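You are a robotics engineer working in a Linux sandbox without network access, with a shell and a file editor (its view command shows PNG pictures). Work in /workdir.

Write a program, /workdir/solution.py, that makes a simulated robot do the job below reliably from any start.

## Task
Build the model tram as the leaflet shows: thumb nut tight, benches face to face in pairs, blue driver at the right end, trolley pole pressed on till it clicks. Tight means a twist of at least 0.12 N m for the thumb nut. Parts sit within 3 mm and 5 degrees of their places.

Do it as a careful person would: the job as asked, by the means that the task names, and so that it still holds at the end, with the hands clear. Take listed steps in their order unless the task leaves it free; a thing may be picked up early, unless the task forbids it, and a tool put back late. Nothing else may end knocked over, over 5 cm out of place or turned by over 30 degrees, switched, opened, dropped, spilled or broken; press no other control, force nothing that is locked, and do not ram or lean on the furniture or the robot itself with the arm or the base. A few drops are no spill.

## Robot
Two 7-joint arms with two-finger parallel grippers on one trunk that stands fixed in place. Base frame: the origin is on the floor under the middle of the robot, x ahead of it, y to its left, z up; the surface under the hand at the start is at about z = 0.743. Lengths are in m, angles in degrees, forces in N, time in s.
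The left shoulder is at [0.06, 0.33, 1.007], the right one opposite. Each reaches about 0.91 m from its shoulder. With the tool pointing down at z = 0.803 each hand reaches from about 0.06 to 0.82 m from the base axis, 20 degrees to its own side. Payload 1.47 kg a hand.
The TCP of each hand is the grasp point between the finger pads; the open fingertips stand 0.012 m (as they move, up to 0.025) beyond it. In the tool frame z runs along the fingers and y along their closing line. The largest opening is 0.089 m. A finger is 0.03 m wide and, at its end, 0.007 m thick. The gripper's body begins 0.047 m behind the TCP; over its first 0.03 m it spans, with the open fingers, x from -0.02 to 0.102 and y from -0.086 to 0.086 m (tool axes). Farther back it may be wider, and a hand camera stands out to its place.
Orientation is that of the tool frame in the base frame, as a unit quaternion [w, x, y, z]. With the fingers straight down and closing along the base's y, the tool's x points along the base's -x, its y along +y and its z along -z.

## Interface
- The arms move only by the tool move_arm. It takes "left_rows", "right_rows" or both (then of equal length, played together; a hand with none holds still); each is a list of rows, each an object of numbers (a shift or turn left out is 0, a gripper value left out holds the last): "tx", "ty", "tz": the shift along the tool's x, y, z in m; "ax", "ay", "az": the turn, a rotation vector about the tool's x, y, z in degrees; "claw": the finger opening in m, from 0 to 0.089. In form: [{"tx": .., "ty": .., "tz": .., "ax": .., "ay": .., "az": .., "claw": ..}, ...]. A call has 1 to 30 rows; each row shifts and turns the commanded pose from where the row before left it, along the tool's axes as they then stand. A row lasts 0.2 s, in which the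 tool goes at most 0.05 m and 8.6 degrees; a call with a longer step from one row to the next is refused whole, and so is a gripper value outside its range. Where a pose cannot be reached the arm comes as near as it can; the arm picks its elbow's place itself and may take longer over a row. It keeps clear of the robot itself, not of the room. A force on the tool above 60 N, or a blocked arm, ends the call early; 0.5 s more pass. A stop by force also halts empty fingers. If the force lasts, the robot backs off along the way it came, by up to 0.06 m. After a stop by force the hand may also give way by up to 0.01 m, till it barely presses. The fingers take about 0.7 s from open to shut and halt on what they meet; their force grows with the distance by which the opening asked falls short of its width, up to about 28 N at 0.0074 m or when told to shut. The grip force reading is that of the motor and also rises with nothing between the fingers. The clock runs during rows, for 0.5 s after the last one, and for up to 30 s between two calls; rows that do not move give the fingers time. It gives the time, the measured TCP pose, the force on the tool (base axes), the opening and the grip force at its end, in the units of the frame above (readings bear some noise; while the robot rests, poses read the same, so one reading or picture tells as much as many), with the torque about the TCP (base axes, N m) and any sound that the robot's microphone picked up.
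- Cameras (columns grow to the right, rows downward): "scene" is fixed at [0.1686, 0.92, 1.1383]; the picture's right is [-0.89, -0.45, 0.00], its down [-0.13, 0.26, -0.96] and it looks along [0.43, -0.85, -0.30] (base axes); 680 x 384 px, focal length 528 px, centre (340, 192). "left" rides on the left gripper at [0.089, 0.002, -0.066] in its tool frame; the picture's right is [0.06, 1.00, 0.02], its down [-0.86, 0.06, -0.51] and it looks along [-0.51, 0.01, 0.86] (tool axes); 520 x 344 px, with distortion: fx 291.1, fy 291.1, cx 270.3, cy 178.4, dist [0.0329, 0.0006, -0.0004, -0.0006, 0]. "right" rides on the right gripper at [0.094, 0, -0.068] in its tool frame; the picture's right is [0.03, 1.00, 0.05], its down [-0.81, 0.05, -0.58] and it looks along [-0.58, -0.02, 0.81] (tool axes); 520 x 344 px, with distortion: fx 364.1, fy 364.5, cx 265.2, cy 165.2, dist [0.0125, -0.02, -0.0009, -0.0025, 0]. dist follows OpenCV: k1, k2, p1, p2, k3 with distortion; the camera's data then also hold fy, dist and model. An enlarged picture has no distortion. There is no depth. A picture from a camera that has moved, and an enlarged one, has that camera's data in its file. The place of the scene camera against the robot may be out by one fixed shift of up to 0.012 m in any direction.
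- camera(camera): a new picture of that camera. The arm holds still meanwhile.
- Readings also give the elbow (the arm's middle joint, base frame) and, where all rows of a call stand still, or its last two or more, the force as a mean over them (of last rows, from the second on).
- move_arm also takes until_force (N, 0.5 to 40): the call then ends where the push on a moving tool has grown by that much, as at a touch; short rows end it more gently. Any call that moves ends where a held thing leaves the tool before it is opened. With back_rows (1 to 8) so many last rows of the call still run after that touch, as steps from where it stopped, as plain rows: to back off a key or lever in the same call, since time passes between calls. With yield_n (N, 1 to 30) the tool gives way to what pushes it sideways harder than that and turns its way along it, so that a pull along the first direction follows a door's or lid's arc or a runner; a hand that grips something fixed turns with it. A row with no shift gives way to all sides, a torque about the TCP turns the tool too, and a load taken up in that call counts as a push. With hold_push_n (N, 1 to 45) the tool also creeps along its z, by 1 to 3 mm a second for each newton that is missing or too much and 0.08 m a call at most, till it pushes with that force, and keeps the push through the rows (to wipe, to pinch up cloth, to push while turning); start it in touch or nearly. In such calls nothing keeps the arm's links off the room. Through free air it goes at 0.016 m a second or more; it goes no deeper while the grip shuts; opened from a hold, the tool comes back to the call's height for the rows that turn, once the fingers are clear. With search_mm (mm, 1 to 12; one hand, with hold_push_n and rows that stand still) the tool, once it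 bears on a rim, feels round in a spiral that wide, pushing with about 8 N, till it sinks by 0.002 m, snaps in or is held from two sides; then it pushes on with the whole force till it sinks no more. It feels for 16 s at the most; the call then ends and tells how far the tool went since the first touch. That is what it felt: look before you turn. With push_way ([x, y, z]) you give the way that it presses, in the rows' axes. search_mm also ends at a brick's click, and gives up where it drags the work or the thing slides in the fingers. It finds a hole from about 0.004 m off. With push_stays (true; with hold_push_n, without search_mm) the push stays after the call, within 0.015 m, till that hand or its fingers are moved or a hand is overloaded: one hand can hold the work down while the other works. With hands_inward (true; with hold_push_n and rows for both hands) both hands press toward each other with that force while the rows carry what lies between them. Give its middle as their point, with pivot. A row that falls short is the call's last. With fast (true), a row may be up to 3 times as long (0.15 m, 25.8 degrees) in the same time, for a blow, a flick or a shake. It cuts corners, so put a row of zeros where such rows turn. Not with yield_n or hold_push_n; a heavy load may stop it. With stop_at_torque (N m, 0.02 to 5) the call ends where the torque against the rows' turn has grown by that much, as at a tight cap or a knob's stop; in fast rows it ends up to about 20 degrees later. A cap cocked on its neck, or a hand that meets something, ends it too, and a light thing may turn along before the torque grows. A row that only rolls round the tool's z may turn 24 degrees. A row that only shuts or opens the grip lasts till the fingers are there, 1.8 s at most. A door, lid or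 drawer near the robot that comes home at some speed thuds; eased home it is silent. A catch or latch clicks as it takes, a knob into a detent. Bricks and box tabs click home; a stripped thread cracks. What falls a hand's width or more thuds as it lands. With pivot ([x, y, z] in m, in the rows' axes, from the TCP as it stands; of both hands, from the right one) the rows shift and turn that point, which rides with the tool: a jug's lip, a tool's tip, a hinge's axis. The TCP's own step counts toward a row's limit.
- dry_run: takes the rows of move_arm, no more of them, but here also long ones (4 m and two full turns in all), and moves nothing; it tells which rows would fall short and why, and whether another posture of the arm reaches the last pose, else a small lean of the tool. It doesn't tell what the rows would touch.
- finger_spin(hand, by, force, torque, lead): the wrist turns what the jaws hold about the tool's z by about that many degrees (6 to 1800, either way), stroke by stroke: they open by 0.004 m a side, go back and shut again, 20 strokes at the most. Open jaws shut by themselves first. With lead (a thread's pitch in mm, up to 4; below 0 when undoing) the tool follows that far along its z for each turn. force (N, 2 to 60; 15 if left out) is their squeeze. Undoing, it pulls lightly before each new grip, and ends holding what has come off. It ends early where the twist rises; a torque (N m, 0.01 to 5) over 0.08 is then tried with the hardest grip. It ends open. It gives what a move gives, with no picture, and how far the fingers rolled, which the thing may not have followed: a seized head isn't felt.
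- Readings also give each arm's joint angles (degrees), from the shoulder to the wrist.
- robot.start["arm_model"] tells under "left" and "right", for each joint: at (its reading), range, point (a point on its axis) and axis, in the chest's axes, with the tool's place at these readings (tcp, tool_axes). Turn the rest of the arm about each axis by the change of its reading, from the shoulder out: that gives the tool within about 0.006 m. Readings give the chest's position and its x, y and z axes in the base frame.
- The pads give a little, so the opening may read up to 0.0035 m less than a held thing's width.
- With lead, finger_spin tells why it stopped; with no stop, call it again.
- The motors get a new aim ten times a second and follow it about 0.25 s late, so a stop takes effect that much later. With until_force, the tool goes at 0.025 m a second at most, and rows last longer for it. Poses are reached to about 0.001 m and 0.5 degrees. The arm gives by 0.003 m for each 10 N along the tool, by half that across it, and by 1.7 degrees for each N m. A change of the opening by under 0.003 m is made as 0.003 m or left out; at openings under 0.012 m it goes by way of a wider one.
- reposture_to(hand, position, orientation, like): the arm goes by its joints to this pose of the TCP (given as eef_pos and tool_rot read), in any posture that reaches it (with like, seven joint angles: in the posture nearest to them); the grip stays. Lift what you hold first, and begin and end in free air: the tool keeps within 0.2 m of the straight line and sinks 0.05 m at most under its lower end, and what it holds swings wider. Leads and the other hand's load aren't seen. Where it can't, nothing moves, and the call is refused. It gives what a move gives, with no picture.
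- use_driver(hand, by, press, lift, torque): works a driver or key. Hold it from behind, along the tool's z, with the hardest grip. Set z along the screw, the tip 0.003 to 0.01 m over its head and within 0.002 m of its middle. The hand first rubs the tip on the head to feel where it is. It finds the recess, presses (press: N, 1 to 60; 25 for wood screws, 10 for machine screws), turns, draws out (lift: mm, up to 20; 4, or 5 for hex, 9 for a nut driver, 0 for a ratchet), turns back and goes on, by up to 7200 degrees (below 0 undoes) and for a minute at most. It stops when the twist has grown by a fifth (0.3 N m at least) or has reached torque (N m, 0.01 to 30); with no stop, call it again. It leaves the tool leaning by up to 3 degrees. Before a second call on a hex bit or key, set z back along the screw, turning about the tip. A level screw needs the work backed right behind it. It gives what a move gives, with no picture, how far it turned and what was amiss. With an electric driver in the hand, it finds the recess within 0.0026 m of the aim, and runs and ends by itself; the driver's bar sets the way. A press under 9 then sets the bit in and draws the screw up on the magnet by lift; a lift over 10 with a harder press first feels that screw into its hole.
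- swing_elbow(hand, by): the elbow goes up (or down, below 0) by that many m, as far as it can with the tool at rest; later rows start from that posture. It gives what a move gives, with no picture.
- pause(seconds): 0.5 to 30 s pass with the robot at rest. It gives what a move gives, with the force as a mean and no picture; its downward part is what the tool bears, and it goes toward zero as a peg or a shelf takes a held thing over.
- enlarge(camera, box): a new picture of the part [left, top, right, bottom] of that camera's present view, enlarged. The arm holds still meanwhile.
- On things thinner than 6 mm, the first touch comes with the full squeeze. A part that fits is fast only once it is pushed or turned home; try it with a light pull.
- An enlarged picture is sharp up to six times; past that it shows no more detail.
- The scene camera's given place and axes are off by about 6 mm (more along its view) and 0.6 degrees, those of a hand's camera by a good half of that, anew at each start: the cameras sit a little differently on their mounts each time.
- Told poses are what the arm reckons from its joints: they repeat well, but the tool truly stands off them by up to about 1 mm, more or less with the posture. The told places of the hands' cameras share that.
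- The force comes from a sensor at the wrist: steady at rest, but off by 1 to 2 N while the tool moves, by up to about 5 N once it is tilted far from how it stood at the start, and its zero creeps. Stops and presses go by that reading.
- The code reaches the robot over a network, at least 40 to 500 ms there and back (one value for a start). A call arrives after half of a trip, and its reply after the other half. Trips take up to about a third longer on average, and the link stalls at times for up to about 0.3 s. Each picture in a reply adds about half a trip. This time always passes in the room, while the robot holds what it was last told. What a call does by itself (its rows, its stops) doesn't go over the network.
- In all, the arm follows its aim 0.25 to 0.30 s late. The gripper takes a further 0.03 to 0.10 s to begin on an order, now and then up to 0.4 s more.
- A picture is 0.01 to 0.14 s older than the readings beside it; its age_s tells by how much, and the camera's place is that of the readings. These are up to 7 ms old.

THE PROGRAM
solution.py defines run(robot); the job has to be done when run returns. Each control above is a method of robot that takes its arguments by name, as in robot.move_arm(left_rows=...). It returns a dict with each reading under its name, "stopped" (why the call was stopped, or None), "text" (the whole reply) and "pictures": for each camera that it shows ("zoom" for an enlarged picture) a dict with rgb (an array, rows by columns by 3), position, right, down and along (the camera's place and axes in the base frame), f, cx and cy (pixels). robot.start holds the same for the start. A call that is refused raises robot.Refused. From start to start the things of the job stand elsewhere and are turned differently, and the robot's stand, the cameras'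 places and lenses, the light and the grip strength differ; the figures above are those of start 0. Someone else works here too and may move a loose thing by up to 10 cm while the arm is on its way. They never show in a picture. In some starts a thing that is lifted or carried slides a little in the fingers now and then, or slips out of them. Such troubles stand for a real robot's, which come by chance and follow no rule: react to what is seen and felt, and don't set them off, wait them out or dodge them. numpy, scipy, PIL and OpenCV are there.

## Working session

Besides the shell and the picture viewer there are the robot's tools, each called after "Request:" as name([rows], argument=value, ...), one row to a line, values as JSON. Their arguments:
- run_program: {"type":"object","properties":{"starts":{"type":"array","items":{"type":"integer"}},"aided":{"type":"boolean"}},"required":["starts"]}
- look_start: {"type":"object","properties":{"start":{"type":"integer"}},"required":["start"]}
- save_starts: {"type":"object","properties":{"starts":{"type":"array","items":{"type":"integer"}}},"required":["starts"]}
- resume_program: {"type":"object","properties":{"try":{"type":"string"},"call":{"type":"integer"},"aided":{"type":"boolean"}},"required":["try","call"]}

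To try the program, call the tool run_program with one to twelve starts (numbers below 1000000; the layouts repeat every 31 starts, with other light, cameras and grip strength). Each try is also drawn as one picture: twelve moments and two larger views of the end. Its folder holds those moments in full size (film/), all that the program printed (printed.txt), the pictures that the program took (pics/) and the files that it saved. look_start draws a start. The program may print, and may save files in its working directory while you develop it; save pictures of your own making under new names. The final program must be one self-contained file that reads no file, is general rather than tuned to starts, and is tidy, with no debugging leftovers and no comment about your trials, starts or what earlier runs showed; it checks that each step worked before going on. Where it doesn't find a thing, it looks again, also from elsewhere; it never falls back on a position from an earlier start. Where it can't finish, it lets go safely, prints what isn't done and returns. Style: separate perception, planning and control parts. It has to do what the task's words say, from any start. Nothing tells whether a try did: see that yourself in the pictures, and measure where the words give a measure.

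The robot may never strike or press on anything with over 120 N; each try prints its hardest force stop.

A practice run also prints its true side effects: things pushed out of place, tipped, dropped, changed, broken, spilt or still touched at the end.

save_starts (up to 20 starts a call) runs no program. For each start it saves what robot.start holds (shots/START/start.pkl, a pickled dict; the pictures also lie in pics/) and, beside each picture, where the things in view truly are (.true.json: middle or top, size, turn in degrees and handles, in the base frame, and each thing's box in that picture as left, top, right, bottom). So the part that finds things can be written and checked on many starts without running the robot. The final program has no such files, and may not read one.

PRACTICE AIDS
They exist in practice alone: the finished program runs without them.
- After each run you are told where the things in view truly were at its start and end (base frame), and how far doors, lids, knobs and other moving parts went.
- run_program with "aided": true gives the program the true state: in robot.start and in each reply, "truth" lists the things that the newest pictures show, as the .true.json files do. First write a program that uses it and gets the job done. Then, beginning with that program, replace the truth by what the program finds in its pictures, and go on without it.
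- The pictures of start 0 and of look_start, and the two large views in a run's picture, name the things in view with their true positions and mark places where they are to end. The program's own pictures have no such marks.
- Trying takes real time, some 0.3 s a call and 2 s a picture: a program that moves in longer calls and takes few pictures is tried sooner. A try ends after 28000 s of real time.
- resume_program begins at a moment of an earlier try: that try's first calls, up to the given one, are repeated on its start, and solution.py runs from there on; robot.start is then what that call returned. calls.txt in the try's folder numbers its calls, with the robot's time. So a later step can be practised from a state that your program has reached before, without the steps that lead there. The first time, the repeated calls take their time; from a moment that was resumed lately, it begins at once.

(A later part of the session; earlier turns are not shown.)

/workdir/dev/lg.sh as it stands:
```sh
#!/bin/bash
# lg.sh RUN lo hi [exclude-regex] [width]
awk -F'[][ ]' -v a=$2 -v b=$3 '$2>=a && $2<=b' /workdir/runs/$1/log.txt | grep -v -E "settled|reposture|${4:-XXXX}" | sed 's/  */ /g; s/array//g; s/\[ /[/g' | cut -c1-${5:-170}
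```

View /workdir/dev/v/a.png

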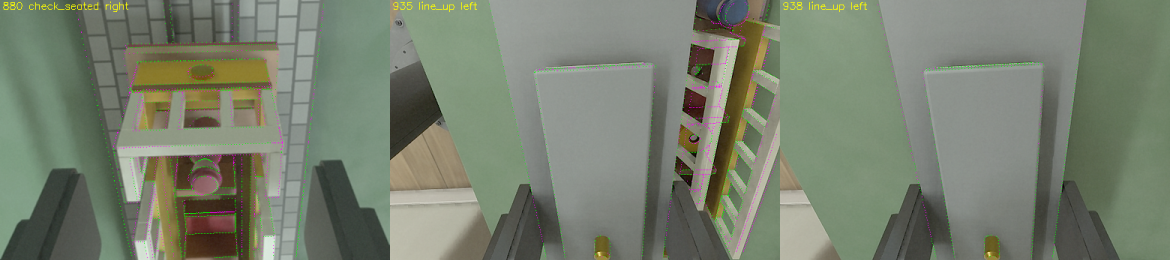

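```bash
cd /workdir; dev/lg.sh 046_start95 140 290 'fit |note' 260 | head -30; grep reposture runs/046_start95/log.txt | tail -4 | sed 's/  */ /g' | cut -c1-220; tail -3 runs/046_start95/calls.txt; tail -c 600 runs/046_start95/printed.txt | tail -3 | cut -c1-200; ls runs/046_start95
```

```text
[145 249s] CAL right 736.17 [1.7 -2.74 0.42 0.05 0.28 -0.32]
[169 287s] CAL left 736.53 [1.01 -1.25 -1.16 -0. 0.33 0.23]
[169 287s] TABLE -2.5 [331.78 266.3 ] [0. -952.98] [933.28 385.08] [1195.66 334.3 880.85]
[240 405s] mark plinth 0.0019672944
[240 405s] PLAN None right bench [614. -132. 751.] cost 2.4 w24 lean 0 up [0. -0. 1.] [560. -280. 736.] [0. -0. 1.] to 0
[252 441s] grasp 24.1/24 [0.14 0. 0.45 0. 0.34 0. ] [-0.1 0.2 0.9]
[258 451s] felt True 4.78 above goal; xy [0.94 -0.04] F [-0.1 0. 0.2]
[260 454s] PLAN None left plinth [647. 53. 768.] cost 0.6 w20 lean 0 up [0. -0. 1.] [600. 20. 736.] [0. 0. 1.] to 0
[271 475s] grasp 19.9/20 [0.51 0. -0.61 0. 0.2 0. ] [-0.9 -0.4 0. ]
[277 486s] felt True 5.38 above goal; xy [0.08 0.24] F [0.3 0.3 -8.2]
[172 291s] reposture left [ 44. 16. 0. 105. -5. 62. -109.] from [ 7. 16. 41. 105. -17. 62. -100.] to [ 42. 10. 2. 97. -6. 72. -109.] miss [ 0.06 -0.49 0.38] ['stops so far: 1, the hardest at 72 N']
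[193 339s] reposture left [ -9. -38. -0. 115. 25. 66. -105.] from [ 71. -38. -59. 115. -15. 66. -77.] to [ 10. -13. -16. 101. 20. 78. -101.] miss [ 0.18 -0.27 0.81] ['stops so far: 1, the hardest at 72 N']
[203 356s] reposture right [ 30. -1. 0. 99. -21. 75. 122.] from [-32. -1. 60. 99. -21. 75. 125.] to [ 28. 2. 2. 85. -21. 86. 122.] miss [ 0.34 -0.43 0.26] ['stops so far: 1, the hardest at 72 N']
[224 382s] reposture right [ 1. -35. -0. 128. 23. 57. -96.] from [ 54. -35. -40. 128. -5. 57. -77.] to [ 4. -23. -2. 116. 22. 71. -95.] miss [ 0.44 -0.1 -0.19] ['stops so far: 1, the hardest at 72 N']
276 485.6 s move_arm
277 487.5 s move_arm
278 489.3 s move_arm
Setback: the right arm was stopped: stopped in row 4 (right hand): the force on the tool passed its limit at 72 N (the readings are from after the stop); the commanded pose is now the measured one
Setback: the right arm fell short
Setback: the right arm fell short
calls.txt
film
film.png
log.txt
pics
printed.txt
solution.py
```

```bash
cd /workdir; dev/lg.sh 046_start94 0 290 'fit |note' 220 | awk '{k=$0; sub(/^[^]]*]/,"",k); sub(/ [0-9]+$/,"",k); if(!(k in s)){print; s[k]=1}}' | head -24
```

```text
[47 73s] TABLE -7.0 [473.43 14.04] [0. -755.24] [754.6 540.6] [991.69 -124.43 887.5 ]
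[68 102s] CAL right 734.89 [1.87 1.59 2.16 -0. -0.45 -0.01]
[94 139s] CAL left 736.02 [7.18 -2.37 -9.07 -0.05 -0.09 0.56]
[94 139s] TABLE -7.0 [466.77 -17.53] [0. -730.36] [758.77 570.67] [996.26 -126.47 879.96]
[144 224s] mark plinth 0.904631
[144 224s] PLAN None left floor [576. -109. 739.] cost 4.0 w54.0 lean 0 up [0. -0. 1.] ROUGH
[156 249s] grasp 58.1/54.0 [0.37 0. 0.4 -0. 0. 0. ] [0.3 -0.3 0.1]
[157 251s] SETBACK the left arm has no way to its goal 1
[158 254s] felt True 5.18 above goal; xy [0.3 -0.3] F [0.3 0. 0.6]
[160 257s] PLAN None left floor [577. -111. 739.] cost 4.0 w54.0 lean 0 up [0. -0. 1.] ROUGH
[168 271s] grasp 58.1/54.0 [-0.93 0. 1.12 -0. -0.16 -0. ] [0.5 -0.6 1.9]
[170 275s] felt True 5.16 above goal; xy [0.3 -0.2] F [0.1 -0.4 0.5]
[172 278s] PLAN None left floor [578. -110. 739.] cost 4.1 w54.0 lean 0 up [0. -0. 1.] ROUGH
[181 297s] grasp 58.1/54.0 [0.22 0. 0.5 -0. -0.24 0. ] [0.3 0.2 0.3]
[183 302s] felt True 4.93 above goal; xy [0.3 -0.6] F [0.2 -0.2 0.4]
[185 305s] PLAN None left floor [578. -111. 739.] cost 4.1 w54.0 lean 0 up [0. 0. 1.] ROUGH
[193 322s] grasp 58.1/54.0 [0.25 0. 0.11 -0. 0.16 -0. ] [0.2 -0.3 0.4]
[195 326s] felt True 5.14 above goal; xy [0.7 -0.8] F [0. 0.1 0.2]
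[197 329s] PLAN None right floor [578. -111. 740.] cost 4.9 w54.0 lean 0 up [-0. -0. 1.] ROUGH
[209 354s] grasp 58.1/54.0 [-0.01 0. 0.18 -0. 0.08 -0. ] [0.4 -0.4 1.1]
[210 356s] SETBACK the right arm has no way to its goal 1
[211 359s] felt True 4.51 above goal; xy [0.2 -0.1] F [0. -0.5 0.9]
[213 362s] PLAN None right floor [579. -110. 740.] cost 4.9 w54.0 lean 0 up [-0. 0. 1.] ROUGH
[223 379s] SETBACK the fingers did not close on the floor 1
```

```bash
cd /workdir; ls; wc -l src/*.py; cat src/j_job.py
```

```text
dev
pics
runs
shots
solution.py
src
start0
   260 src/a_geometry.py
   335 src/b_kit.py
   253 src/c_fit.py
   366 src/d_detect.py
    96 src/d_fallen.py
   174 src/e_reach.py
   529 src/f_plan.py
   255 src/g_control.py
   299 src/h_eyes.py
   265 src/i_hands.py
   156 src/j_job.py
  2988 total


# ======================================================================================
# The job
# ======================================================================================

class Job:
    """Takes the leaflet's steps in their order, trying each again after a setback."""
    ROUGH_TABLE_LEVEL = 743.0

    def __init__(self, robot):
        self.robot, self.world = robot, World(Table(self.ROUGH_TABLE_LEVEL))
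        self.rig = Rig(robot, self.world)
        self.eyes = Eyes(self.rig, self.world)
        self.hands = Hands(self.rig, self.eyes, self.world)
        self.failed = []

    def build(self):
        self.persist(self.look_around)
        self.persist(self.set_up_plinth)
        for seat in SEATS:
            self.persist(functools.partial(self.advance, seat))
        self.persist(functools.partial(self.hands.press_on, SEATS[-1]), 5)

    def persist(self, step, tries=40):
        """Repeats a step till it tells that it is done, clearing up after each setback."""
        self.failed, pending, dead_ends = [], [], 0
        for _ in range(tries):
            try:
                if pending:
                    self.recover(pending)
                    pending = []
                if step():
                    return
            except (Setback, self.robot.Refused) as setback:
                print('Setback:', setback)
                pending.append(setback)
                dead_ends += isinstance(setback, Stuck)
            if dead_ends > 2:
                break
        raise GiveUp('a step keeps failing')

    def recover(self, setbacks):
        """Frees the hands, and looks at what may have changed."""
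        first, world = setbacks[0], self.world
        lost = [(setback.kind, setback.point) for setback in setbacks if isinstance(setback, Lost)]
        unsure = [self.hands.put_away(self.rig.use(arm.side), len(setbacks) > 2) for arm in self.rig.arms.values() if arm.load]
        if len(setbacks) > 2 or isinstance(first, Changed):
            return
        if isinstance(first, Stuck):
            unsure += world.distrust(world.of_kind(first.kind))
        elif not lost:
            unsure += world.distrust([plan.body for plan, _ in self.failed[-1:] if plan.body in world.loose])
        if world.model:
            self.eyes.find_model()
        for kind, point in lost + [(body.kind, body.middle) for body in unsure]:
            self.eyes.search(kind, point)

    def look_around(self):
        self.eyes.get_bearings()
        self.eyes.survey()
        return True

    def find(self, kind):
        """The loose parts of a kind."""
        if not self.world.of_kind(kind):
            self.eyes.search_everywhere(kind)
        for rack in self.world.of_kind('rack') if self.world.is_short_of('side') else ():
            self.eyes.examine(rack)
        if not self.world.of_kind(kind):
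            raise Stuck(f'no {kind} can be found', kind)
        for body in self.world.of_kind(kind):
            self.eyes.examine(body)
        return self.world.of_kind(kind)

    def set_up_plinth(self):
        """One move toward having the plinth where both arms can build on it."""
        world, plinth = self.world, self.find('plinth')[0]
        places, costs = work_places(world, plinth)
        place = places[[costs.argmin()]]
        world.reserved = [Body('stray', place[0], Shape([block(300, 150, (0, 5), 'wood')]))]
        if costs.argmin() == 0:
            world.loose.remove(plinth)
            world.model['plinth'] = plinth
            return True
        blocker = next((body for body in world.loose if body is not plinth and in_the_way(body, place)[0]), None)
        self.carry_out(moves_aside(world, blocker) if blocker else Planner(world, plinth).moves(place, np.zeros(1)))
        return False

    def advance(self, seat):
        """One move toward having a part in its seat."""
        if seat.name in self.world.model:
            self.eyes.check_seated(self.rig.nearest(self.world.place_of(seat)[:3, 3]), seat)
        else:
            self.find(seat.kind)
            self.carry_out(next_moves(self.world, seat), seat)
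        return seat.name in self.world.model

    def failures(self, plan):
        return sum(old.side == plan.side and norm(gap(tool, plan.tool)) < 12 for old, tool in self.failed)

    def carry_out(self, plans, seat=None):
        """Follows the first of some plans whose grip has not failed twice, once its part has been looked at."""
        plan = next((plan for plan in plans if self.failures(plan) < 2), None)
        if not plan:
            kind = seat.kind if seat else 'plinth'
            raise Stuck(f'there is no way to get at the {kind}', kind)
        if plan.body.examined:
            self.move(plan, seat)
        else:
            self.eyes.examine(plan.body)

    def move(self, plan, seat):
        self.failed.append((plan, plan.tool))
        if plan.manner == 'pushing':
            self.hands.push(plan)
            self.eyes.search(plan.body.kind, plan.body.at(plan.goal).middle)
        elif plan.manner == 'rough':
            self.eyes.search(plan.body.kind, self.hands.put_away(self.hands.take(plan)).middle)
        else:
            self.carry(plan, seat)
            self.failed.pop()

    def carry(self, plan, seat):
        arm = self.hands.take(plan)
        if plan.onward:
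            arm, plan = self.hands.hand_over(arm, plan), plan.onward
        if plan.goal is None:
            self.hands.build_in(arm, seat, plan)
        else:
            self.hands.set_down(arm, plan)

    def finish(self):
        """Sets down what is still held, takes both hands clear and tells how the job stands."""
        for arm in sorted(self.rig.arms.values(), key=lambda arm: not arm.load):
            for attempt in range(4):
                with contextlib.suppress(Setback, self.robot.Refused):
                    if arm.load:
                        self.hands.put_away(arm, attempt > 1)
                    self.rig.park(arm)
        for arm in self.rig.arms.values():
            with contextlib.suppress(Setback, self.robot.Refused):
                self.rig.reach(arm, arm.home)
        missing = [seat.name for seat in SEATS if seat.name not in self.world.model]
        if missing or not self.rig.clicked:
            missing.append('pressing the trolley pole on')
        print('Not done: ' + ', '.join(missing) if missing else 'The tram is built.')


def run(robot):
    job = Job(robot)
    try:
        job.build()
    except GiveUp as reason:
        print('Giving up:', reason)
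    job.finish()
```

```bash
cd /workdir; cat src/f_plan.py
```

```text
# ======================================================================================
# Planning: grips, places to set things down, handovers and viewpoints
# ======================================================================================

SPREAD = 14.0
BACKED_OFF = shift(z=-45)


class World:
    """What is believed of the table: the loose things on it, and the parts built in, by seat name."""

    def __init__(self, table):
        self.table, self.loose, self.model, self.reserved = table, [], {}, []

    def bodies(self, but=None):
        return [body for body in [*self.loose, *self.model.values(), self.table.leaflet] if body and body is not but]

    def known(self, but=None):
        return [body for body in self.bodies(but) if body.kind != 'stray']

    def terrain(self, but=None):
        return Terrain(self.table, self.bodies(but))

    def of_kind(self, kind):
        return [body for body in self.loose if body.kind == kind]

    def movable(self):
        return [body for body in self.loose if body.kind not in FIXTURES]

    def is_on_model(self, body):
        plinth = self.model['plinth']
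        return (np.abs(apply(inv(plinth.pose), body.hull)[:, :2]) < plinth.shape.high[:2] - 2).all(1).any()

    def left_to_build(self, kind):
        return COUNTS[kind] - sum(body.kind == kind for body in self.model.values())

    def is_short_of(self, kind):
        return kind != 'full rack' and len(self.of_kind(kind)) < self.left_to_build(kind)

    def note(self, new):
        """Takes in a body that was seen, in place of any stray or smaller part that stood for it."""
        def stood_for_it(body):
            if body.kind == 'stray':
                return norm((body.middle - new.middle)[:2]) < body.shape.radius
            are_parts = body.kind not in FIXTURES and new.kind not in FIXTURES
            return new.is_same(body) or are_parts and body.shape.radius < new.shape.radius and body.penetrates(new)

        self.loose = [body for body in self.loose if not stood_for_it(body)] + [new]

    def _with_rack(self, bodies):
        """Some bodies and, where one is the rack or stands in it, the rack and all that is in it."""
        def is_at(body, others):
            return any(norm((other.middle - body.middle)[:2]) < 30 for other in others)

        racks = [rack for rack in self.of_kind('rack') if is_at(rack, bodies)]
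        return [body for body in self.loose if body in bodies or is_at(body, racks)]

    def forget(self, lost):
        gone = self._with_rack([lost])
        self.loose = [body for body in self.loose if body not in gone]

    def distrust(self, bodies):
        """Keeps some loose parts only as things in the way, till they are recognised anew; returns them."""
        unsure = self._with_rack(bodies)
        self.loose = [Body('stray', body.pose, body.shape) if body in unsure else body for body in self.loose]
        return bodies

    def place_of(self, seat):
        return self.model[seat.base].pose @ seat.pose

    def fill(self, seat):
        self.model[seat.name] = Body(seat.kind, self.place_of(seat))

    def assembly(self, name, whole=False, but=None):
        """A part joined with those that sit on it, or with the whole model; and all other bodies."""
        base = self.model[name]
        names = [name, *[seat.name for seat in SEATS if whole or seat.base == name]]
        parts = [part for key, part in self.model.items() if key in names and part is not but]
        shape = Assembly([part.at(inv(base.pose) @ part.pose) for part in parts])
        return Body(base.kind, base.pose, shape), [body for body in self.known() if body not in parts]

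    def move_model(self, part, pose):
        """Moves the whole model so that one of its parts gets a pose."""
        change = pose @ inv(part.pose)
        for body in self.model.values():
            body.pose = change @ body.pose


@dataclass
class Grips:
    """Tool poses in a part's frame, with the width held and a cost for each."""
    poses: np.ndarray
    widths: np.ndarray
    costs: np.ndarray

    def best(self, more_costs, count=None):
        """Some of the grips that stay possible with more costs, the cheapest first."""
        costs = self.costs + more_costs
        kept = cheapest(costs, count)
        return Grips(self.poses[kept], self.widths[kept], costs[kept])


@dataclass
class Plan:
    """An arm takes a body with a grip and brings it to its seat (ending) or to a goal: a free spot or the other hand.

    In a 'rough' manner the body may turn in the fingers; in a 'pushing' one they stay shut behind it."""
    cost: float
    side: str
    body: Body
    grip: np.ndarray
    width: float
    goal: np.ndarray = None
    ending: np.ndarray = None
    onward: 'Plan' = None
    manner: str = 'exact'

    @property
    def tool(self):
        return self.body.pose @ self.grip


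@functools.cache
def moving_grips(kind):
    """Grips from all around a part's pinches in which only the pads touch it."""
    shape, found = SHAPES[kind], []
    for point, axis, width in PINCHES[kind]:
        frame = shift(*point)
        along = unit(np.cross(axis, np.cross(axis, Z if abs(axis[2]) < 0.8 else Y)))
        frame[:3, :3] = np.c_[np.cross(axis, along), axis, along]
        hands = [hand_at(width + extra).shape for extra in (1, SPREAD)]
        is_small = width < 10 or shape.radius < 25
        asides, depths = ((0, -8, 8, -12.5, 12.5), (2, 3.5, 6, 10)) if is_small else ((0, -8, 8), (3, 6, 10))
        for lean, flip, depth, aside in itertools.product(range(0, 360, 15), (0, 180), depths, asides):
            grip = frame @ turn(Y * lean) @ turn(Z * flip) @ shift(aside, 0, depth - tip_length(width))
            points = apply(inv(grip), shape.skin)
            points = points[points[:, 2] < 26]
            if all(hand.distance(points).min() > 0.1 for hand in hands):
                lever = norm((point - shape.middle)[:2])
                found.append((grip, width, 6 / depth + abs(aside) / 8 + lever / 30 + (6 if width == 6 else 0)))
    return Grips(*map(np.array, zip(*found)))


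def rough_grips(body):
    """Grips from above across whatever a part shows there; it turns in the fingers as they close."""
    axes, found = np.array([axis for _, axis, _ in PINCHES[body.kind]]), []
    for yaw, lean, aside in itertools.product(range(0, 360, 15), (0, -25, 25), (0, -9, 9)):
        frame = inv(body.pose) @ shift(*body.middle) @ turn(Z * yaw) @ turn(Y * lean) @ DOWN @ shift(aside)
        points = apply(inv(frame), body.shape.skin)
        between = points[np.abs(points[:, 0]) < 16]
        low, high = between.min(0), between.max(0)
        width, askew = np.ceil(high[1] - low[1]) - 5, np.sqrt(1.001 - (axes @ frame[:3, 1]) ** 2).min()
        for share in (0.35, 0.5, 0.65, 0.8) if width < 70 else ():
            depth = min(30, share * (high[2] - low[2]))
            grip = frame @ shift(0, (low[1] + high[1]) / 2, low[2] + depth - tip_length(0.7 * width))
            found.append((grip, max(width, 2), 8 * askew + 3 / share + abs(aside) / 6))
    return Grips(*map(np.array, zip(*found)))


@functools.cache
def seating_grips(kind):
    """The grips with which a part can be built in, and for each the part's pose against its seat."""
    tip, width = SEATING_GRIPS[kind]
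    found = [(likeness @ shift(*tip) @ turn(Z * flip) @ DOWN @ shift(z=-tip_length(width)), width, 0.0, inv(likeness))
             for flip in (0, 180) for likeness in likenesses(kind)]
    *grips, endings = map(np.array, zip(*found))
    return Grips(*grips), endings


@functools.cache
def handover_costs(kind):
    """For each moving grip and each seating grip, a cost for how narrowly the two hands miss each other."""
    grips, (seatings, _) = moving_grips(kind), seating_grips(kind)
    costs = np.full((len(grips.poses), len(seatings.poses)), np.inf)
    for k, n in np.ndindex(costs.shape) if SHAPES[kind].radius > 35 else ():
        giving, taking = hand_at(round(grips.widths[k]) + 8), hand_at(seatings.widths[n] + SPREAD)
        between = inv(seatings.poses[n]) @ grips.poses[k]
        room = min(taking.shape.distance(apply(between, giving.fingers[::3])).min(),
                   taking.shape.distance(apply(between, giving.body)).min() - 3)
        costs[k, n] = 12 / room + 2 * max(0, -between[2, 2]) if room > 2.5 else np.inf
    return costs


def entry_costs(kind, place, tools, side):
    """An arm's strain in each way of entry, given the tool's poses with the part seated; figures enter best lengthwise."""
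    return np.array([Posture(place @ slanted(entry) @ inv(place) @ tools, side).strain + (rank > 0 and kind in FIGURES)
                     for rank, entry in enumerate(ENTRIES.get(kind, [()]))])


def best_entry(arm, place):
    kind = arm.load.kind
    return ENTRIES.get(kind, [()])[entry_costs(kind, place, place @ inv(arm.load.pose), arm.side).argmin()]


def lean_costs(tools):
    lean = np.degrees(np.arccos(np.clip(-tools[..., 2, 2], -1, 1)))
    return np.where((lean < 68) & (np.abs(tools[..., 2, 1]) < 0.75), lean / 20 + (lean / 50) ** 4, np.inf)


def effort(tools, side):
    """The cost of an arm's tool poses near the table: strain and lean, and infinite out of reach."""
    return Posture(tools, side).strain + lean_costs(tools)


def edge_costs(table, points):
    """The cost of handling a part where it could roll off the table."""
    return 6 * np.clip(1 - table.edge_gap(points) / 220, 0, 1)


def barred_by_table(grips, pose, level=0.0):
    """Infinite for the grips on a part in which the hand would meet the table, else zero."""
    tools, lowest = pose @ grips.poses, np.zeros(len(grips.poses))
    for width in np.unique(grips.widths):
        some = grips.widths == width
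        lowest[some] = (tools[some, 2, :3] @ hand_at(round(width)).shape.hull.T).min(1) + tools[some, 2, 3]
    return np.where(lowest > level + 0.6, 0, np.inf)


def cheapest(costs, limit=None):
    """The flat indices of the lowest finite costs, the lowest first."""
    order = np.argsort(costs, axis=None)[:limit]
    return order[np.isfinite(costs.ravel()[order])]


def in_order(costs, limit=None):
    return zip(*np.unravel_index(cheapest(costs, limit), costs.shape))


def by_cost(plans):
    return sorted(plans, key=lambda plan: plan.cost)


class Planner:
    """Finds ways to bring one loose body to its seat, or to other places on the table."""
    PUSH_GAP = 18.0

    def __init__(self, world, body, ignored=None, kept_free=()):
        others = [other for other in world.bodies(body) if other is not ignored]
        self.world, self.body, self.kind = world, body, body.kind
        self.terrain, self.ground = Terrain(world.table, others), Terrain(world.table, [*others, *world.reserved, *kept_free])

    def _fits(self, tool, width, side):
        approach = np.array([tool, tool @ shift(z=-20), tool @ BACKED_OFF])
        return self.terrain.headroom(tool, width, side) > 0.4 \
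            and self.terrain.headroom(approach, width + SPREAD, side).min() > 0.4

    def _pick_costs(self, grips, side):
        """What it costs an arm to take the body where it lies with each grip."""
        tools = self.body.pose @ grips.poses
        costs = effort(tools, side) + barred_by_table(grips, self.body.pose, self.world.table.level - 0.2)
        for k in cheapest(costs + grips.costs):
            costs[k] += 0 if self._fits(tools[k], grips.widths[k], side) else np.inf
        return costs

    def _picks(self):
        return {side: self._pick_costs(moving_grips(self.kind), side) for side in SIDES}

    def _seating_costs(self, seat, side):
        """What it costs an arm to build the part in with each seating grip."""
        place, (grips, endings) = self.world.place_of(seat), seating_grips(self.kind)
        held = endings @ grips.poses
        room = self.terrain.headroom(shift(z=seat.depth + 25) @ place @ held, grips.widths[0], side)
        looking = Posture(shift(z=20) @ lookouts(self.world, seat)[:, None] @ held, side).strain.min(0)
        looks_outward = (seat.pose @ held)[:, 0, 0] * seat.pose[0, 3] < -40
        costs = np.maximum(looking, entry_costs(self.kind, place, place @ held, side).min(0)) + 1.5 * looks_outward
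        lacks_help = self.kind == 'nut' and next(holding_down(self.world, OTHER[side]), None) is None
        return np.where((room < -20) | lacks_help, np.inf, costs)

    def direct(self, seat):
        (grips, endings), plans = seating_grips(self.kind), []
        for side in SIDES:
            costs = self._seating_costs(seat, side) + self._pick_costs(grips, side)
            plans += [Plan(costs[k], side, self.body, grips.poses[k], grips.widths[k], ending=endings[k])
                      for k in cheapest(costs, 3)]
        return by_cost(plans)

    def rough_picks(self):
        grips, plans = rough_grips(self.body), []
        for side in SIDES:
            room = self.terrain.above(apply_each(self.body.pose @ grips.poses, hand_at(19).fingers), 2)
            costs = np.where(room > 0, grips.costs + self._pick_costs(grips, side), np.inf)
            plans += [Plan(costs[k], side, self.body, grips.poses[k], grips.widths[k], manner='rough') for k in cheapest(costs, 12)]
        return by_cost(plans)[:12:3]

    def pushes(self):
        """Plans in which shut fingers push the body from a tight spot to one where it can be gripped."""
        body, skin, plans = self.body, apply(self.body.pose, self.body.shape.skin), []
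        for yaw, distance in itertools.product(heading(body.pose[:, 0]) + np.arange(0, 360, 15), (25, 50, 75, 100, 140)):
            frame = shift(*body.middle[:2], skin[:, 2].min() + 2.5) @ turn(Z * yaw)
            steps = np.array([shift(*frame[:3, 1] * share * distance) for share in np.linspace(0, 1, 8)])
            local, goal, ways = apply(inv(frame), skin), body.at(steps[-1] @ body.pose), []
            behind = local[np.abs(local[:, 0]) < 18, 1].min() - self.PUSH_GAP
            for side, lean, flip in itertools.product(SIDES, range(-50, 51, 25), (0, 180)) if self._slides(skin, steps) else ():
                tool = frame @ shift(0, behind, abs(lean) / 4) @ turn(Y * lean) @ turn(Z * flip) @ DOWN @ shift(z=-tip_length(0))
                tools = np.array([tool @ BACKED_OFF, *steps @ tool])
                cost = effort(tools, side).max() + distance / 100 + edge_costs(self.world.table, goal.middle)
                if np.isfinite(cost) and self.terrain.headroom(tools, 0, side).min() > 0.4:
                    ways.append(Plan(cost, side, body, inv(body.pose) @ tool, 0, goal.pose, manner='pushing'))
            plans += by_cost(ways)[:1]
        return itertools.islice((plan for plan in by_cost(plans) if self._is_open(plan.goal)), 3)

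    def _slides(self, skin, steps):
        """Whether a body's points stay on the table and meet nothing new through some shifts."""
        stages = apply_each(steps, skin)
        buried, gaps = (stages[..., 2] < self.terrain.height(stages) - 1.5).mean(1), self.world.table.edge_gap(stages[-1])
        return buried.max() < buried[0] + 0.01 and gaps.min() > 0 and gaps.mean() > 30

    def _is_open(self, pose):
        """Whether, with the body at a pose, some grip has room to spare."""
        grips = moving_grips(self.kind)
        grips = grips.best(lean_costs(pose @ grips.poses) + barred_by_table(grips, pose, self.world.table.level - 0.2), 300)
        return any((self.terrain.headroom(pose @ grips.poses[grips.widths == width], width + SPREAD, side, (8, 22)) > 0.4).any()
                   for width in np.unique(grips.widths) for side in SIDES)

    def spots(self, up):
        """Resting poses on free parts of the table, with a cost for distance and lack of room."""
        body, table = self.body, self.world.table
        grid = np.array(list(itertools.product(range(320, 800, 40), range(-600, 640, 40), [table.level])))
        room = self.ground.free_radius(grid) - body.shape.radius * (0.6 if body.shape.radius > 60 else 1)
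        grid, room = grid[room > 14], room[room > 14]
        turned = np.array([resting(self.kind, up, yaw, np.zeros(3)) for yaw in range(0, 360, 30)])
        poses = (np.array([shift(*spot) for spot in grid]).reshape(-1, 1, 4, 4) @ turned).reshape(-1, 4, 4)
        costs = np.repeat(norm(grid - body.middle) / 200 + 40 / room + edge_costs(table, grid), len(turned))
        points = apply_each(poses, body.shape.skin[::3])
        free = (self.ground.above(points * (1, 1, 0) + Z * table.level, 22) > -1) & (table.edge_gap(points).min(-1) > 30) \
            & (norm(points - apply(body.pose, body.shape.skin[::3])).max(-1) > 8)
        return poses[free], costs[free]

    def moves(self, goals, goal_costs):
        """Plans that set the body down at one of some poses, which all have the same direction up."""
        plans = []
        for side in SIDES:
            near = cheapest(np.where(norm(goals[:, :3, 3] - shoulder(side)) < 830, goal_costs, np.inf), 900)
            near = np.r_[near[:100], near[100::5]]
            if not len(near):
                continue
            grips = moving_grips(self.kind)
            standing = lean_costs(goals[0] @ grips.poses) + barred_by_table(grips, goals[0], self.world.table.level)
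            grips, taken = grips.best(self._picks[side] + standing, 240), set()
            tools = goals[near, None] @ grips.poses
            total = goal_costs[near, None] + grips.costs + Posture(tools, side).strain
            for row, k in in_order(total, 1500):
                if len(taken) < 12 and not {('goal', row), ('grip', k)} & taken and self._fits(tools[row, k], grips.widths[k], side):
                    taken |= {('goal', row), ('grip', k)}
                    plans.append(Plan(total[row, k], side, self.body, grips.poses[k], grips.widths[k], goals[near[row]]))
        return by_cost(plans)

    def set_downs(self, arm):
        """Free places where an arm can stand what it holds, the best first."""
        spots = [(goals @ release, costs + cost) for up in faces(self.kind)
                 for goals, costs in [self.spots(up)] for cost, release in releases(self.kind, up)
                 if len(goals) and np.isfinite(lean_costs(goals[0] @ release @ inv(arm.load.pose)))]
        goals, costs = (np.concatenate(column) for column in zip(self.spots(self.body.pose[2, :3]), *spots))
        tools = goals @ inv(arm.load.pose)
        return (goals[k] for k in cheapest(costs + effort(tools, arm.side), 600)
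                if self._fits(shift(z=8) @ tools[k], arm.width, arm.side))

    def _onward_grips(self, seat, rank, side):
        """The grips with which an arm gets the part on from a face: to its seat, the other hand or an easier face."""
        ups = faces(self.kind)
        rests = [resting(self.kind, up, 0, np.zeros(3)) for up in ups]
        if rank == 0:
            grips, costs = seating_grips(self.kind)[0], self._seating_costs(seat, side)
        else:
            grips = moving_grips(self.kind)
            costs = (handover_costs(self.kind) + self._seating_costs(seat, OTHER[side])).min(1)
            for up, rest in zip(ups[:rank], rests):
                for cost, release in releases(self.kind, up):
                    turned = cost + lean_costs(rest @ release @ grips.poses) + barred_by_table(grips, rest @ release)
                    costs = np.minimum(costs, turned + 8 * (up[2] < 1))
        return grips.best(costs + lean_costs(rests[rank] @ grips.poses) + barred_by_table(grips, rests[rank]), 30)

    def stagings(self, seat, rank):
        """Plans that lay the body on one of its faces, at a spot from where it can be got on."""
        up, grips, picks = faces(self.kind)[rank], moving_grips(self.kind), np.minimum(*self._picks.values())
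        rest, ways = resting(self.kind, up, 0, np.zeros(3)), releases(self.kind, up)
        ways = [ways[k] for k in cheapest(np.array([
            cost + (grips.costs + picks + lean_costs(rest @ release @ grips.poses) + barred_by_table(grips, rest @ release)).min()
            for cost, release in ways]), 3)]
        goals, costs = self.spots(up)
        onward = np.full(len(goals), np.inf)
        for side in SIDES if ways else ():
            grips = self._onward_grips(seat, rank, side)
            total = grips.costs + Posture(goals[:, None] @ grips.poses, side).strain
            for row in cheapest(costs + total.min(1, initial=np.inf), 700):
                k = total[row].argmin()
                if total[row, k] < onward[row] and self._fits(goals[row] @ grips.poses[k], grips.widths[k], side):
                    onward[row] = total[row, k]
        return by_cost(plan for cost, release in ways for plan in self.moves(goals @ release, costs + cost + 1.5 * onward + 4))

    def handovers(self, seat):
        """Plans in which one hand lifts the body and the other takes it over with a seating grip."""
        grips, (seatings, endings), plans = moving_grips(self.kind), seating_grips(self.kind), []
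        for giver, taker in OTHER.items():
            pairs = (grips.costs + self._picks[giver])[:, None] + handover_costs(self.kind) + self._seating_costs(seat, taker)
            for k, n in in_order(pairs, 4):
                for cost, meeting in self._meetings(giver, grips.poses[k], taker, seatings.poses[n]):
                    onward = Plan(0, taker, self.body, seatings.poses[n], seatings.widths[n], ending=endings[n])
                    plans.append(Plan(pairs[k, n] + cost, giver, self.body, grips.poses[k], grips.widths[k], meeting,
                                      onward=onward))
        return by_cost(plans)

    def _meetings(self, giver, giving, taker, taking):
        """Poses of a part, low over free table, that both hands reach with their grips."""
        level, inward = self.world.table.level, -SIDES[taker]
        grid = np.array(list(itertools.product(range(400, 760, 40), range(-240, 280, 40), (level + 90, level + 170))))
        costs = 60 / np.clip(self.ground.free_radius(grid), 10, 80) + edge_costs(self.world.table, grid) \
            + np.abs(grid[:, 1]) / 200 + (grid[:, 2] - level) / 60
        best = np.argsort(costs)[:40]
        turned = np.array([turn(Z * yaw) @ turn(X * inward * lean) @ turn(Z * roll) @ DOWN for yaw, lean, roll in
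                           itertools.product(range(-60, 61, 20), range(25, 105, 15), range(0, 360, 20))])
        takes = np.array([shift(*spot) for spot in grid[best]])[:, None] @ turned
        parts = takes @ inv(taking)
        gives = parts @ giving
        total = costs[best, None] + Posture(takes, taker).strain + Posture(gives, giver).strain \
            + 3 * norm(takes[..., :3, 2] - unit(inward * Y - Z)) + 3 * norm(gives[..., :3, 2] + unit(inward * Y + Z))
        clear = ((total[k], parts[k]) for k in in_order(total, 400)
                 if min(self.terrain.headroom(takes[k], 40, taker), self.terrain.headroom(gives[k], 40, giver),
                        self.terrain.above(apply(parts[k], self.body.shape.skin), 22)) > 30)
        return itertools.islice(clear, 0, 30, 15)

    def plans(self, seat):
        """Plans that bring the body to its seat or nearer to it, the best first."""
        ways = [functools.partial(self.stagings, rank=rank) for rank in range(len(faces(self.kind)))]
        ways.insert(self.kind != 'pole', self.handovers)
        return (plan for way in [self.direct, *ways] for plan in way(seat))

    def makeshifts(self):
        """Plans that only change how the body lies, for when no exact grip gets at it."""
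        yield from self.rough_picks()
        yield from self.pushes()


def moves_aside(world, body, kept_free=()):
    """Plans that put a part on some free spot."""
    planner = Planner(world, body, kept_free=kept_free)
    yield from planner.moves(*planner.spots(body.pose[2, :3]))
    yield from planner.makeshifts()


def next_moves(world, seat):
    """Plans toward filling a seat, in the order of preference; what fell on the model is dealt with first."""
    for body in filter(world.is_on_model, world.movable()):
        yield from Planner(world, body).plans(seat) if body.kind == seat.kind else ()
        yield from Planner(world, body).makeshifts()
    bodies = world.of_kind(seat.kind)
    yield from heapq.merge(*[Planner(world, body).plans(seat) for body in bodies], key=lambda plan: plan.cost)
    for body in bodies:
        for other in sorted(world.movable(), key=lambda other: norm(other.middle - body.middle))[1:6]:
            if any(Planner(world, body, other).plans(seat)):
                yield from moves_aside(world, other, [Body('stray', shift(*body.middle), Shape([rod(320, 1, 'wood')]))])
        yield from Planner(world, body).makeshifts()


def holding_down(world, side):
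    """Poses in which a shut hand bears on a corner of the plinth, clear of the other one that turns over its middle."""
    plinth, hand, terrain = world.model['plinth'], hand_at(0), world.terrain()
    leaning = np.array([turn(Z * way) @ turn(Y * lean) @ turn(Z * roll) @ DOWN for way, lean, roll in
                        itertools.product(range(0, 360, 20), (25, 35, 45, 55), range(0, 360, 30))])
    tips = [points[points[:, 2] < points[:, 2].min() + 0.1].mean(0) for points in apply_each(leaning, hand.fingers)]
    tools = np.array([shift(*corner - tip) @ pose for corner in apply(plinth.pose, PLINTH_CORNERS)
                      for tip, pose in zip(tips, leaning)])
    points = apply_each(tools, np.vstack([hand.body, hand.wrist])) - plinth.pose[:3, 3]
    room = (norm(points[..., :2]) - np.interp(points[..., 2], (60, 130), (60, 130))).min(1)
    posture, past_other_arm = Posture(tools, side), SIDES[side] * unit(np.cross(Z, plinth.middle - shoulder(OTHER[side])))
    apart = (posture.wrist - plinth.middle) @ past_other_arm - 150
    costs = np.where((room > 0) & (apart > 0), effort(tools, side) + 20 / room.clip(1, 40) + 100 / apart.clip(1, 120), np.inf)
    return (tools[k] for k in cheapest(costs) if terrain.headroom(tools[k], 0, side, (8, 8)) > -1)


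def in_the_way(body, places):
    """Whether a body lies too near each of some places of the plinth."""
    margin = {'floor': 18, 'truck': 22, 'wheelset': 22, 'tray': 10, 'peg': 10, 'stray': 10, 'leaflet': 70}.get(body.kind, 32)
    local = (apply(body.pose, body.shape.skin[::2])[:, :2] - places[:, None, :2, 3]) @ places[:, :2, :2]
    return (np.abs(local) < SHAPES['plinth'].high[:2] + margin).all(-1).any(-1)


def work_places(world, plinth):
    """Places for the plinth, its present one first, with costs for poor reach, for clearing and for the move."""
    table = world.table
    moves = np.array(list(itertools.product(range(420, 700, 20), range(-200, 220, 20), range(-90, 91, 15))))
    places = np.array([plinth.pose, *[shift(x, y, table.level) @ turn(Z * (heading(plinth.pose[:, 0]) + yaw))
                                      for x, y, yaw in moves]])
    costs = np.r_[0, 3 + norm(moves[:, :2] - plinth.middle[:2]) / 150 + np.abs(moves[:, 2]) / 90]
    tools = np.array([shift(x, 0, 175) @ turn(Z * flip) @ DOWN for x in (-95, 0, 95) for flip in (0, 180)])
    strains = np.array([Posture(places[:, None] @ tools, side).strain for side in SIDES])
    costs += np.minimum(strains, 4).mean((0, 2)) * 4
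    costs += np.where(np.isfinite(strains.reshape(2, -1, 3, 2).min((0, 3))).all(1), 0, 100)
    edge = table.edge_gap(apply_each(places, plinth.shape.hull)).min(-1)
    costs += np.where(edge > 20, np.interp(edge, (20, 60, 180), (4, 2, 0)), 100)
    for body in world.bodies(plinth):
        movable = body.kind not in (*FIXTURES, 'side')
        costs[1:] += in_the_way(body, places[1:]) * ((2.5 if body.shape.radius > 30 else 1.5) if movable else 1000)
    return places, np.where(costs < 500, costs, np.inf)


def viewpoint(mount, target, distance, attitude, above_middle=0.15):
    """The tool pose of a given attitude whose camera sees a target from a distance, clear of the fingers."""
    camera = attitude @ mount
    return shift(*(target - distance * unit(camera[:3, :3] @ (0, -above_middle, 1)) - camera[:3, 3])) @ attitude


def attitude(yaw, tilt, ahead=0):
    """A tool that points down with its camera toward yaw; tilt steepens the view, ahead leans it along x."""
    return turn(Y * -ahead) @ turn(Z * yaw) @ turn(Y * -tilt) @ DOWN


def viewpoints(terrain, arm, target, distance, yaw, tilt):
    """Reachable viewpoints for a target with room below them, the nearest to the wished one first."""
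    changes = np.array(list(itertools.product(range(-180, 180, 15), (-15, 0, 15, 30), (0, 15, 30), (0, 60))))
    tools = np.array([viewpoint(arm.mount, target, distance + farther, attitude(yaw + around, tilt + steeper, ahead))
                      for around, steeper, ahead, farther in changes])
    costs = Posture(tools, arm.side).strain + norm(changes / (15, 15, 20, 60))
    return (tools[k] for k in cheapest(costs) if terrain.headroom(tools[k], arm.opening, arm.side, (22, 22)) > 14)


def lookouts(world, seat):
    """Poses of a held part, clear above the model, in which the hand's camera sees past it to its seat."""
    part = Body(seat.kind, world.place_of(seat))
    rise = max(body.hull[:, 2].max() for body in world.model.values()) + 12 - part.hull[:, 2].min()
    aside = 58 if seat.kind in ('truck', 'floor', 'roof') else 0
    return np.array([part.pose @ shift(0, end * aside, rise) for end in ENDS])


def easiest_first(tools, side):
    return tools[cheapest(Posture(tools, side).strain + norm(tools[:, :2, 3]) / 1000)]
```

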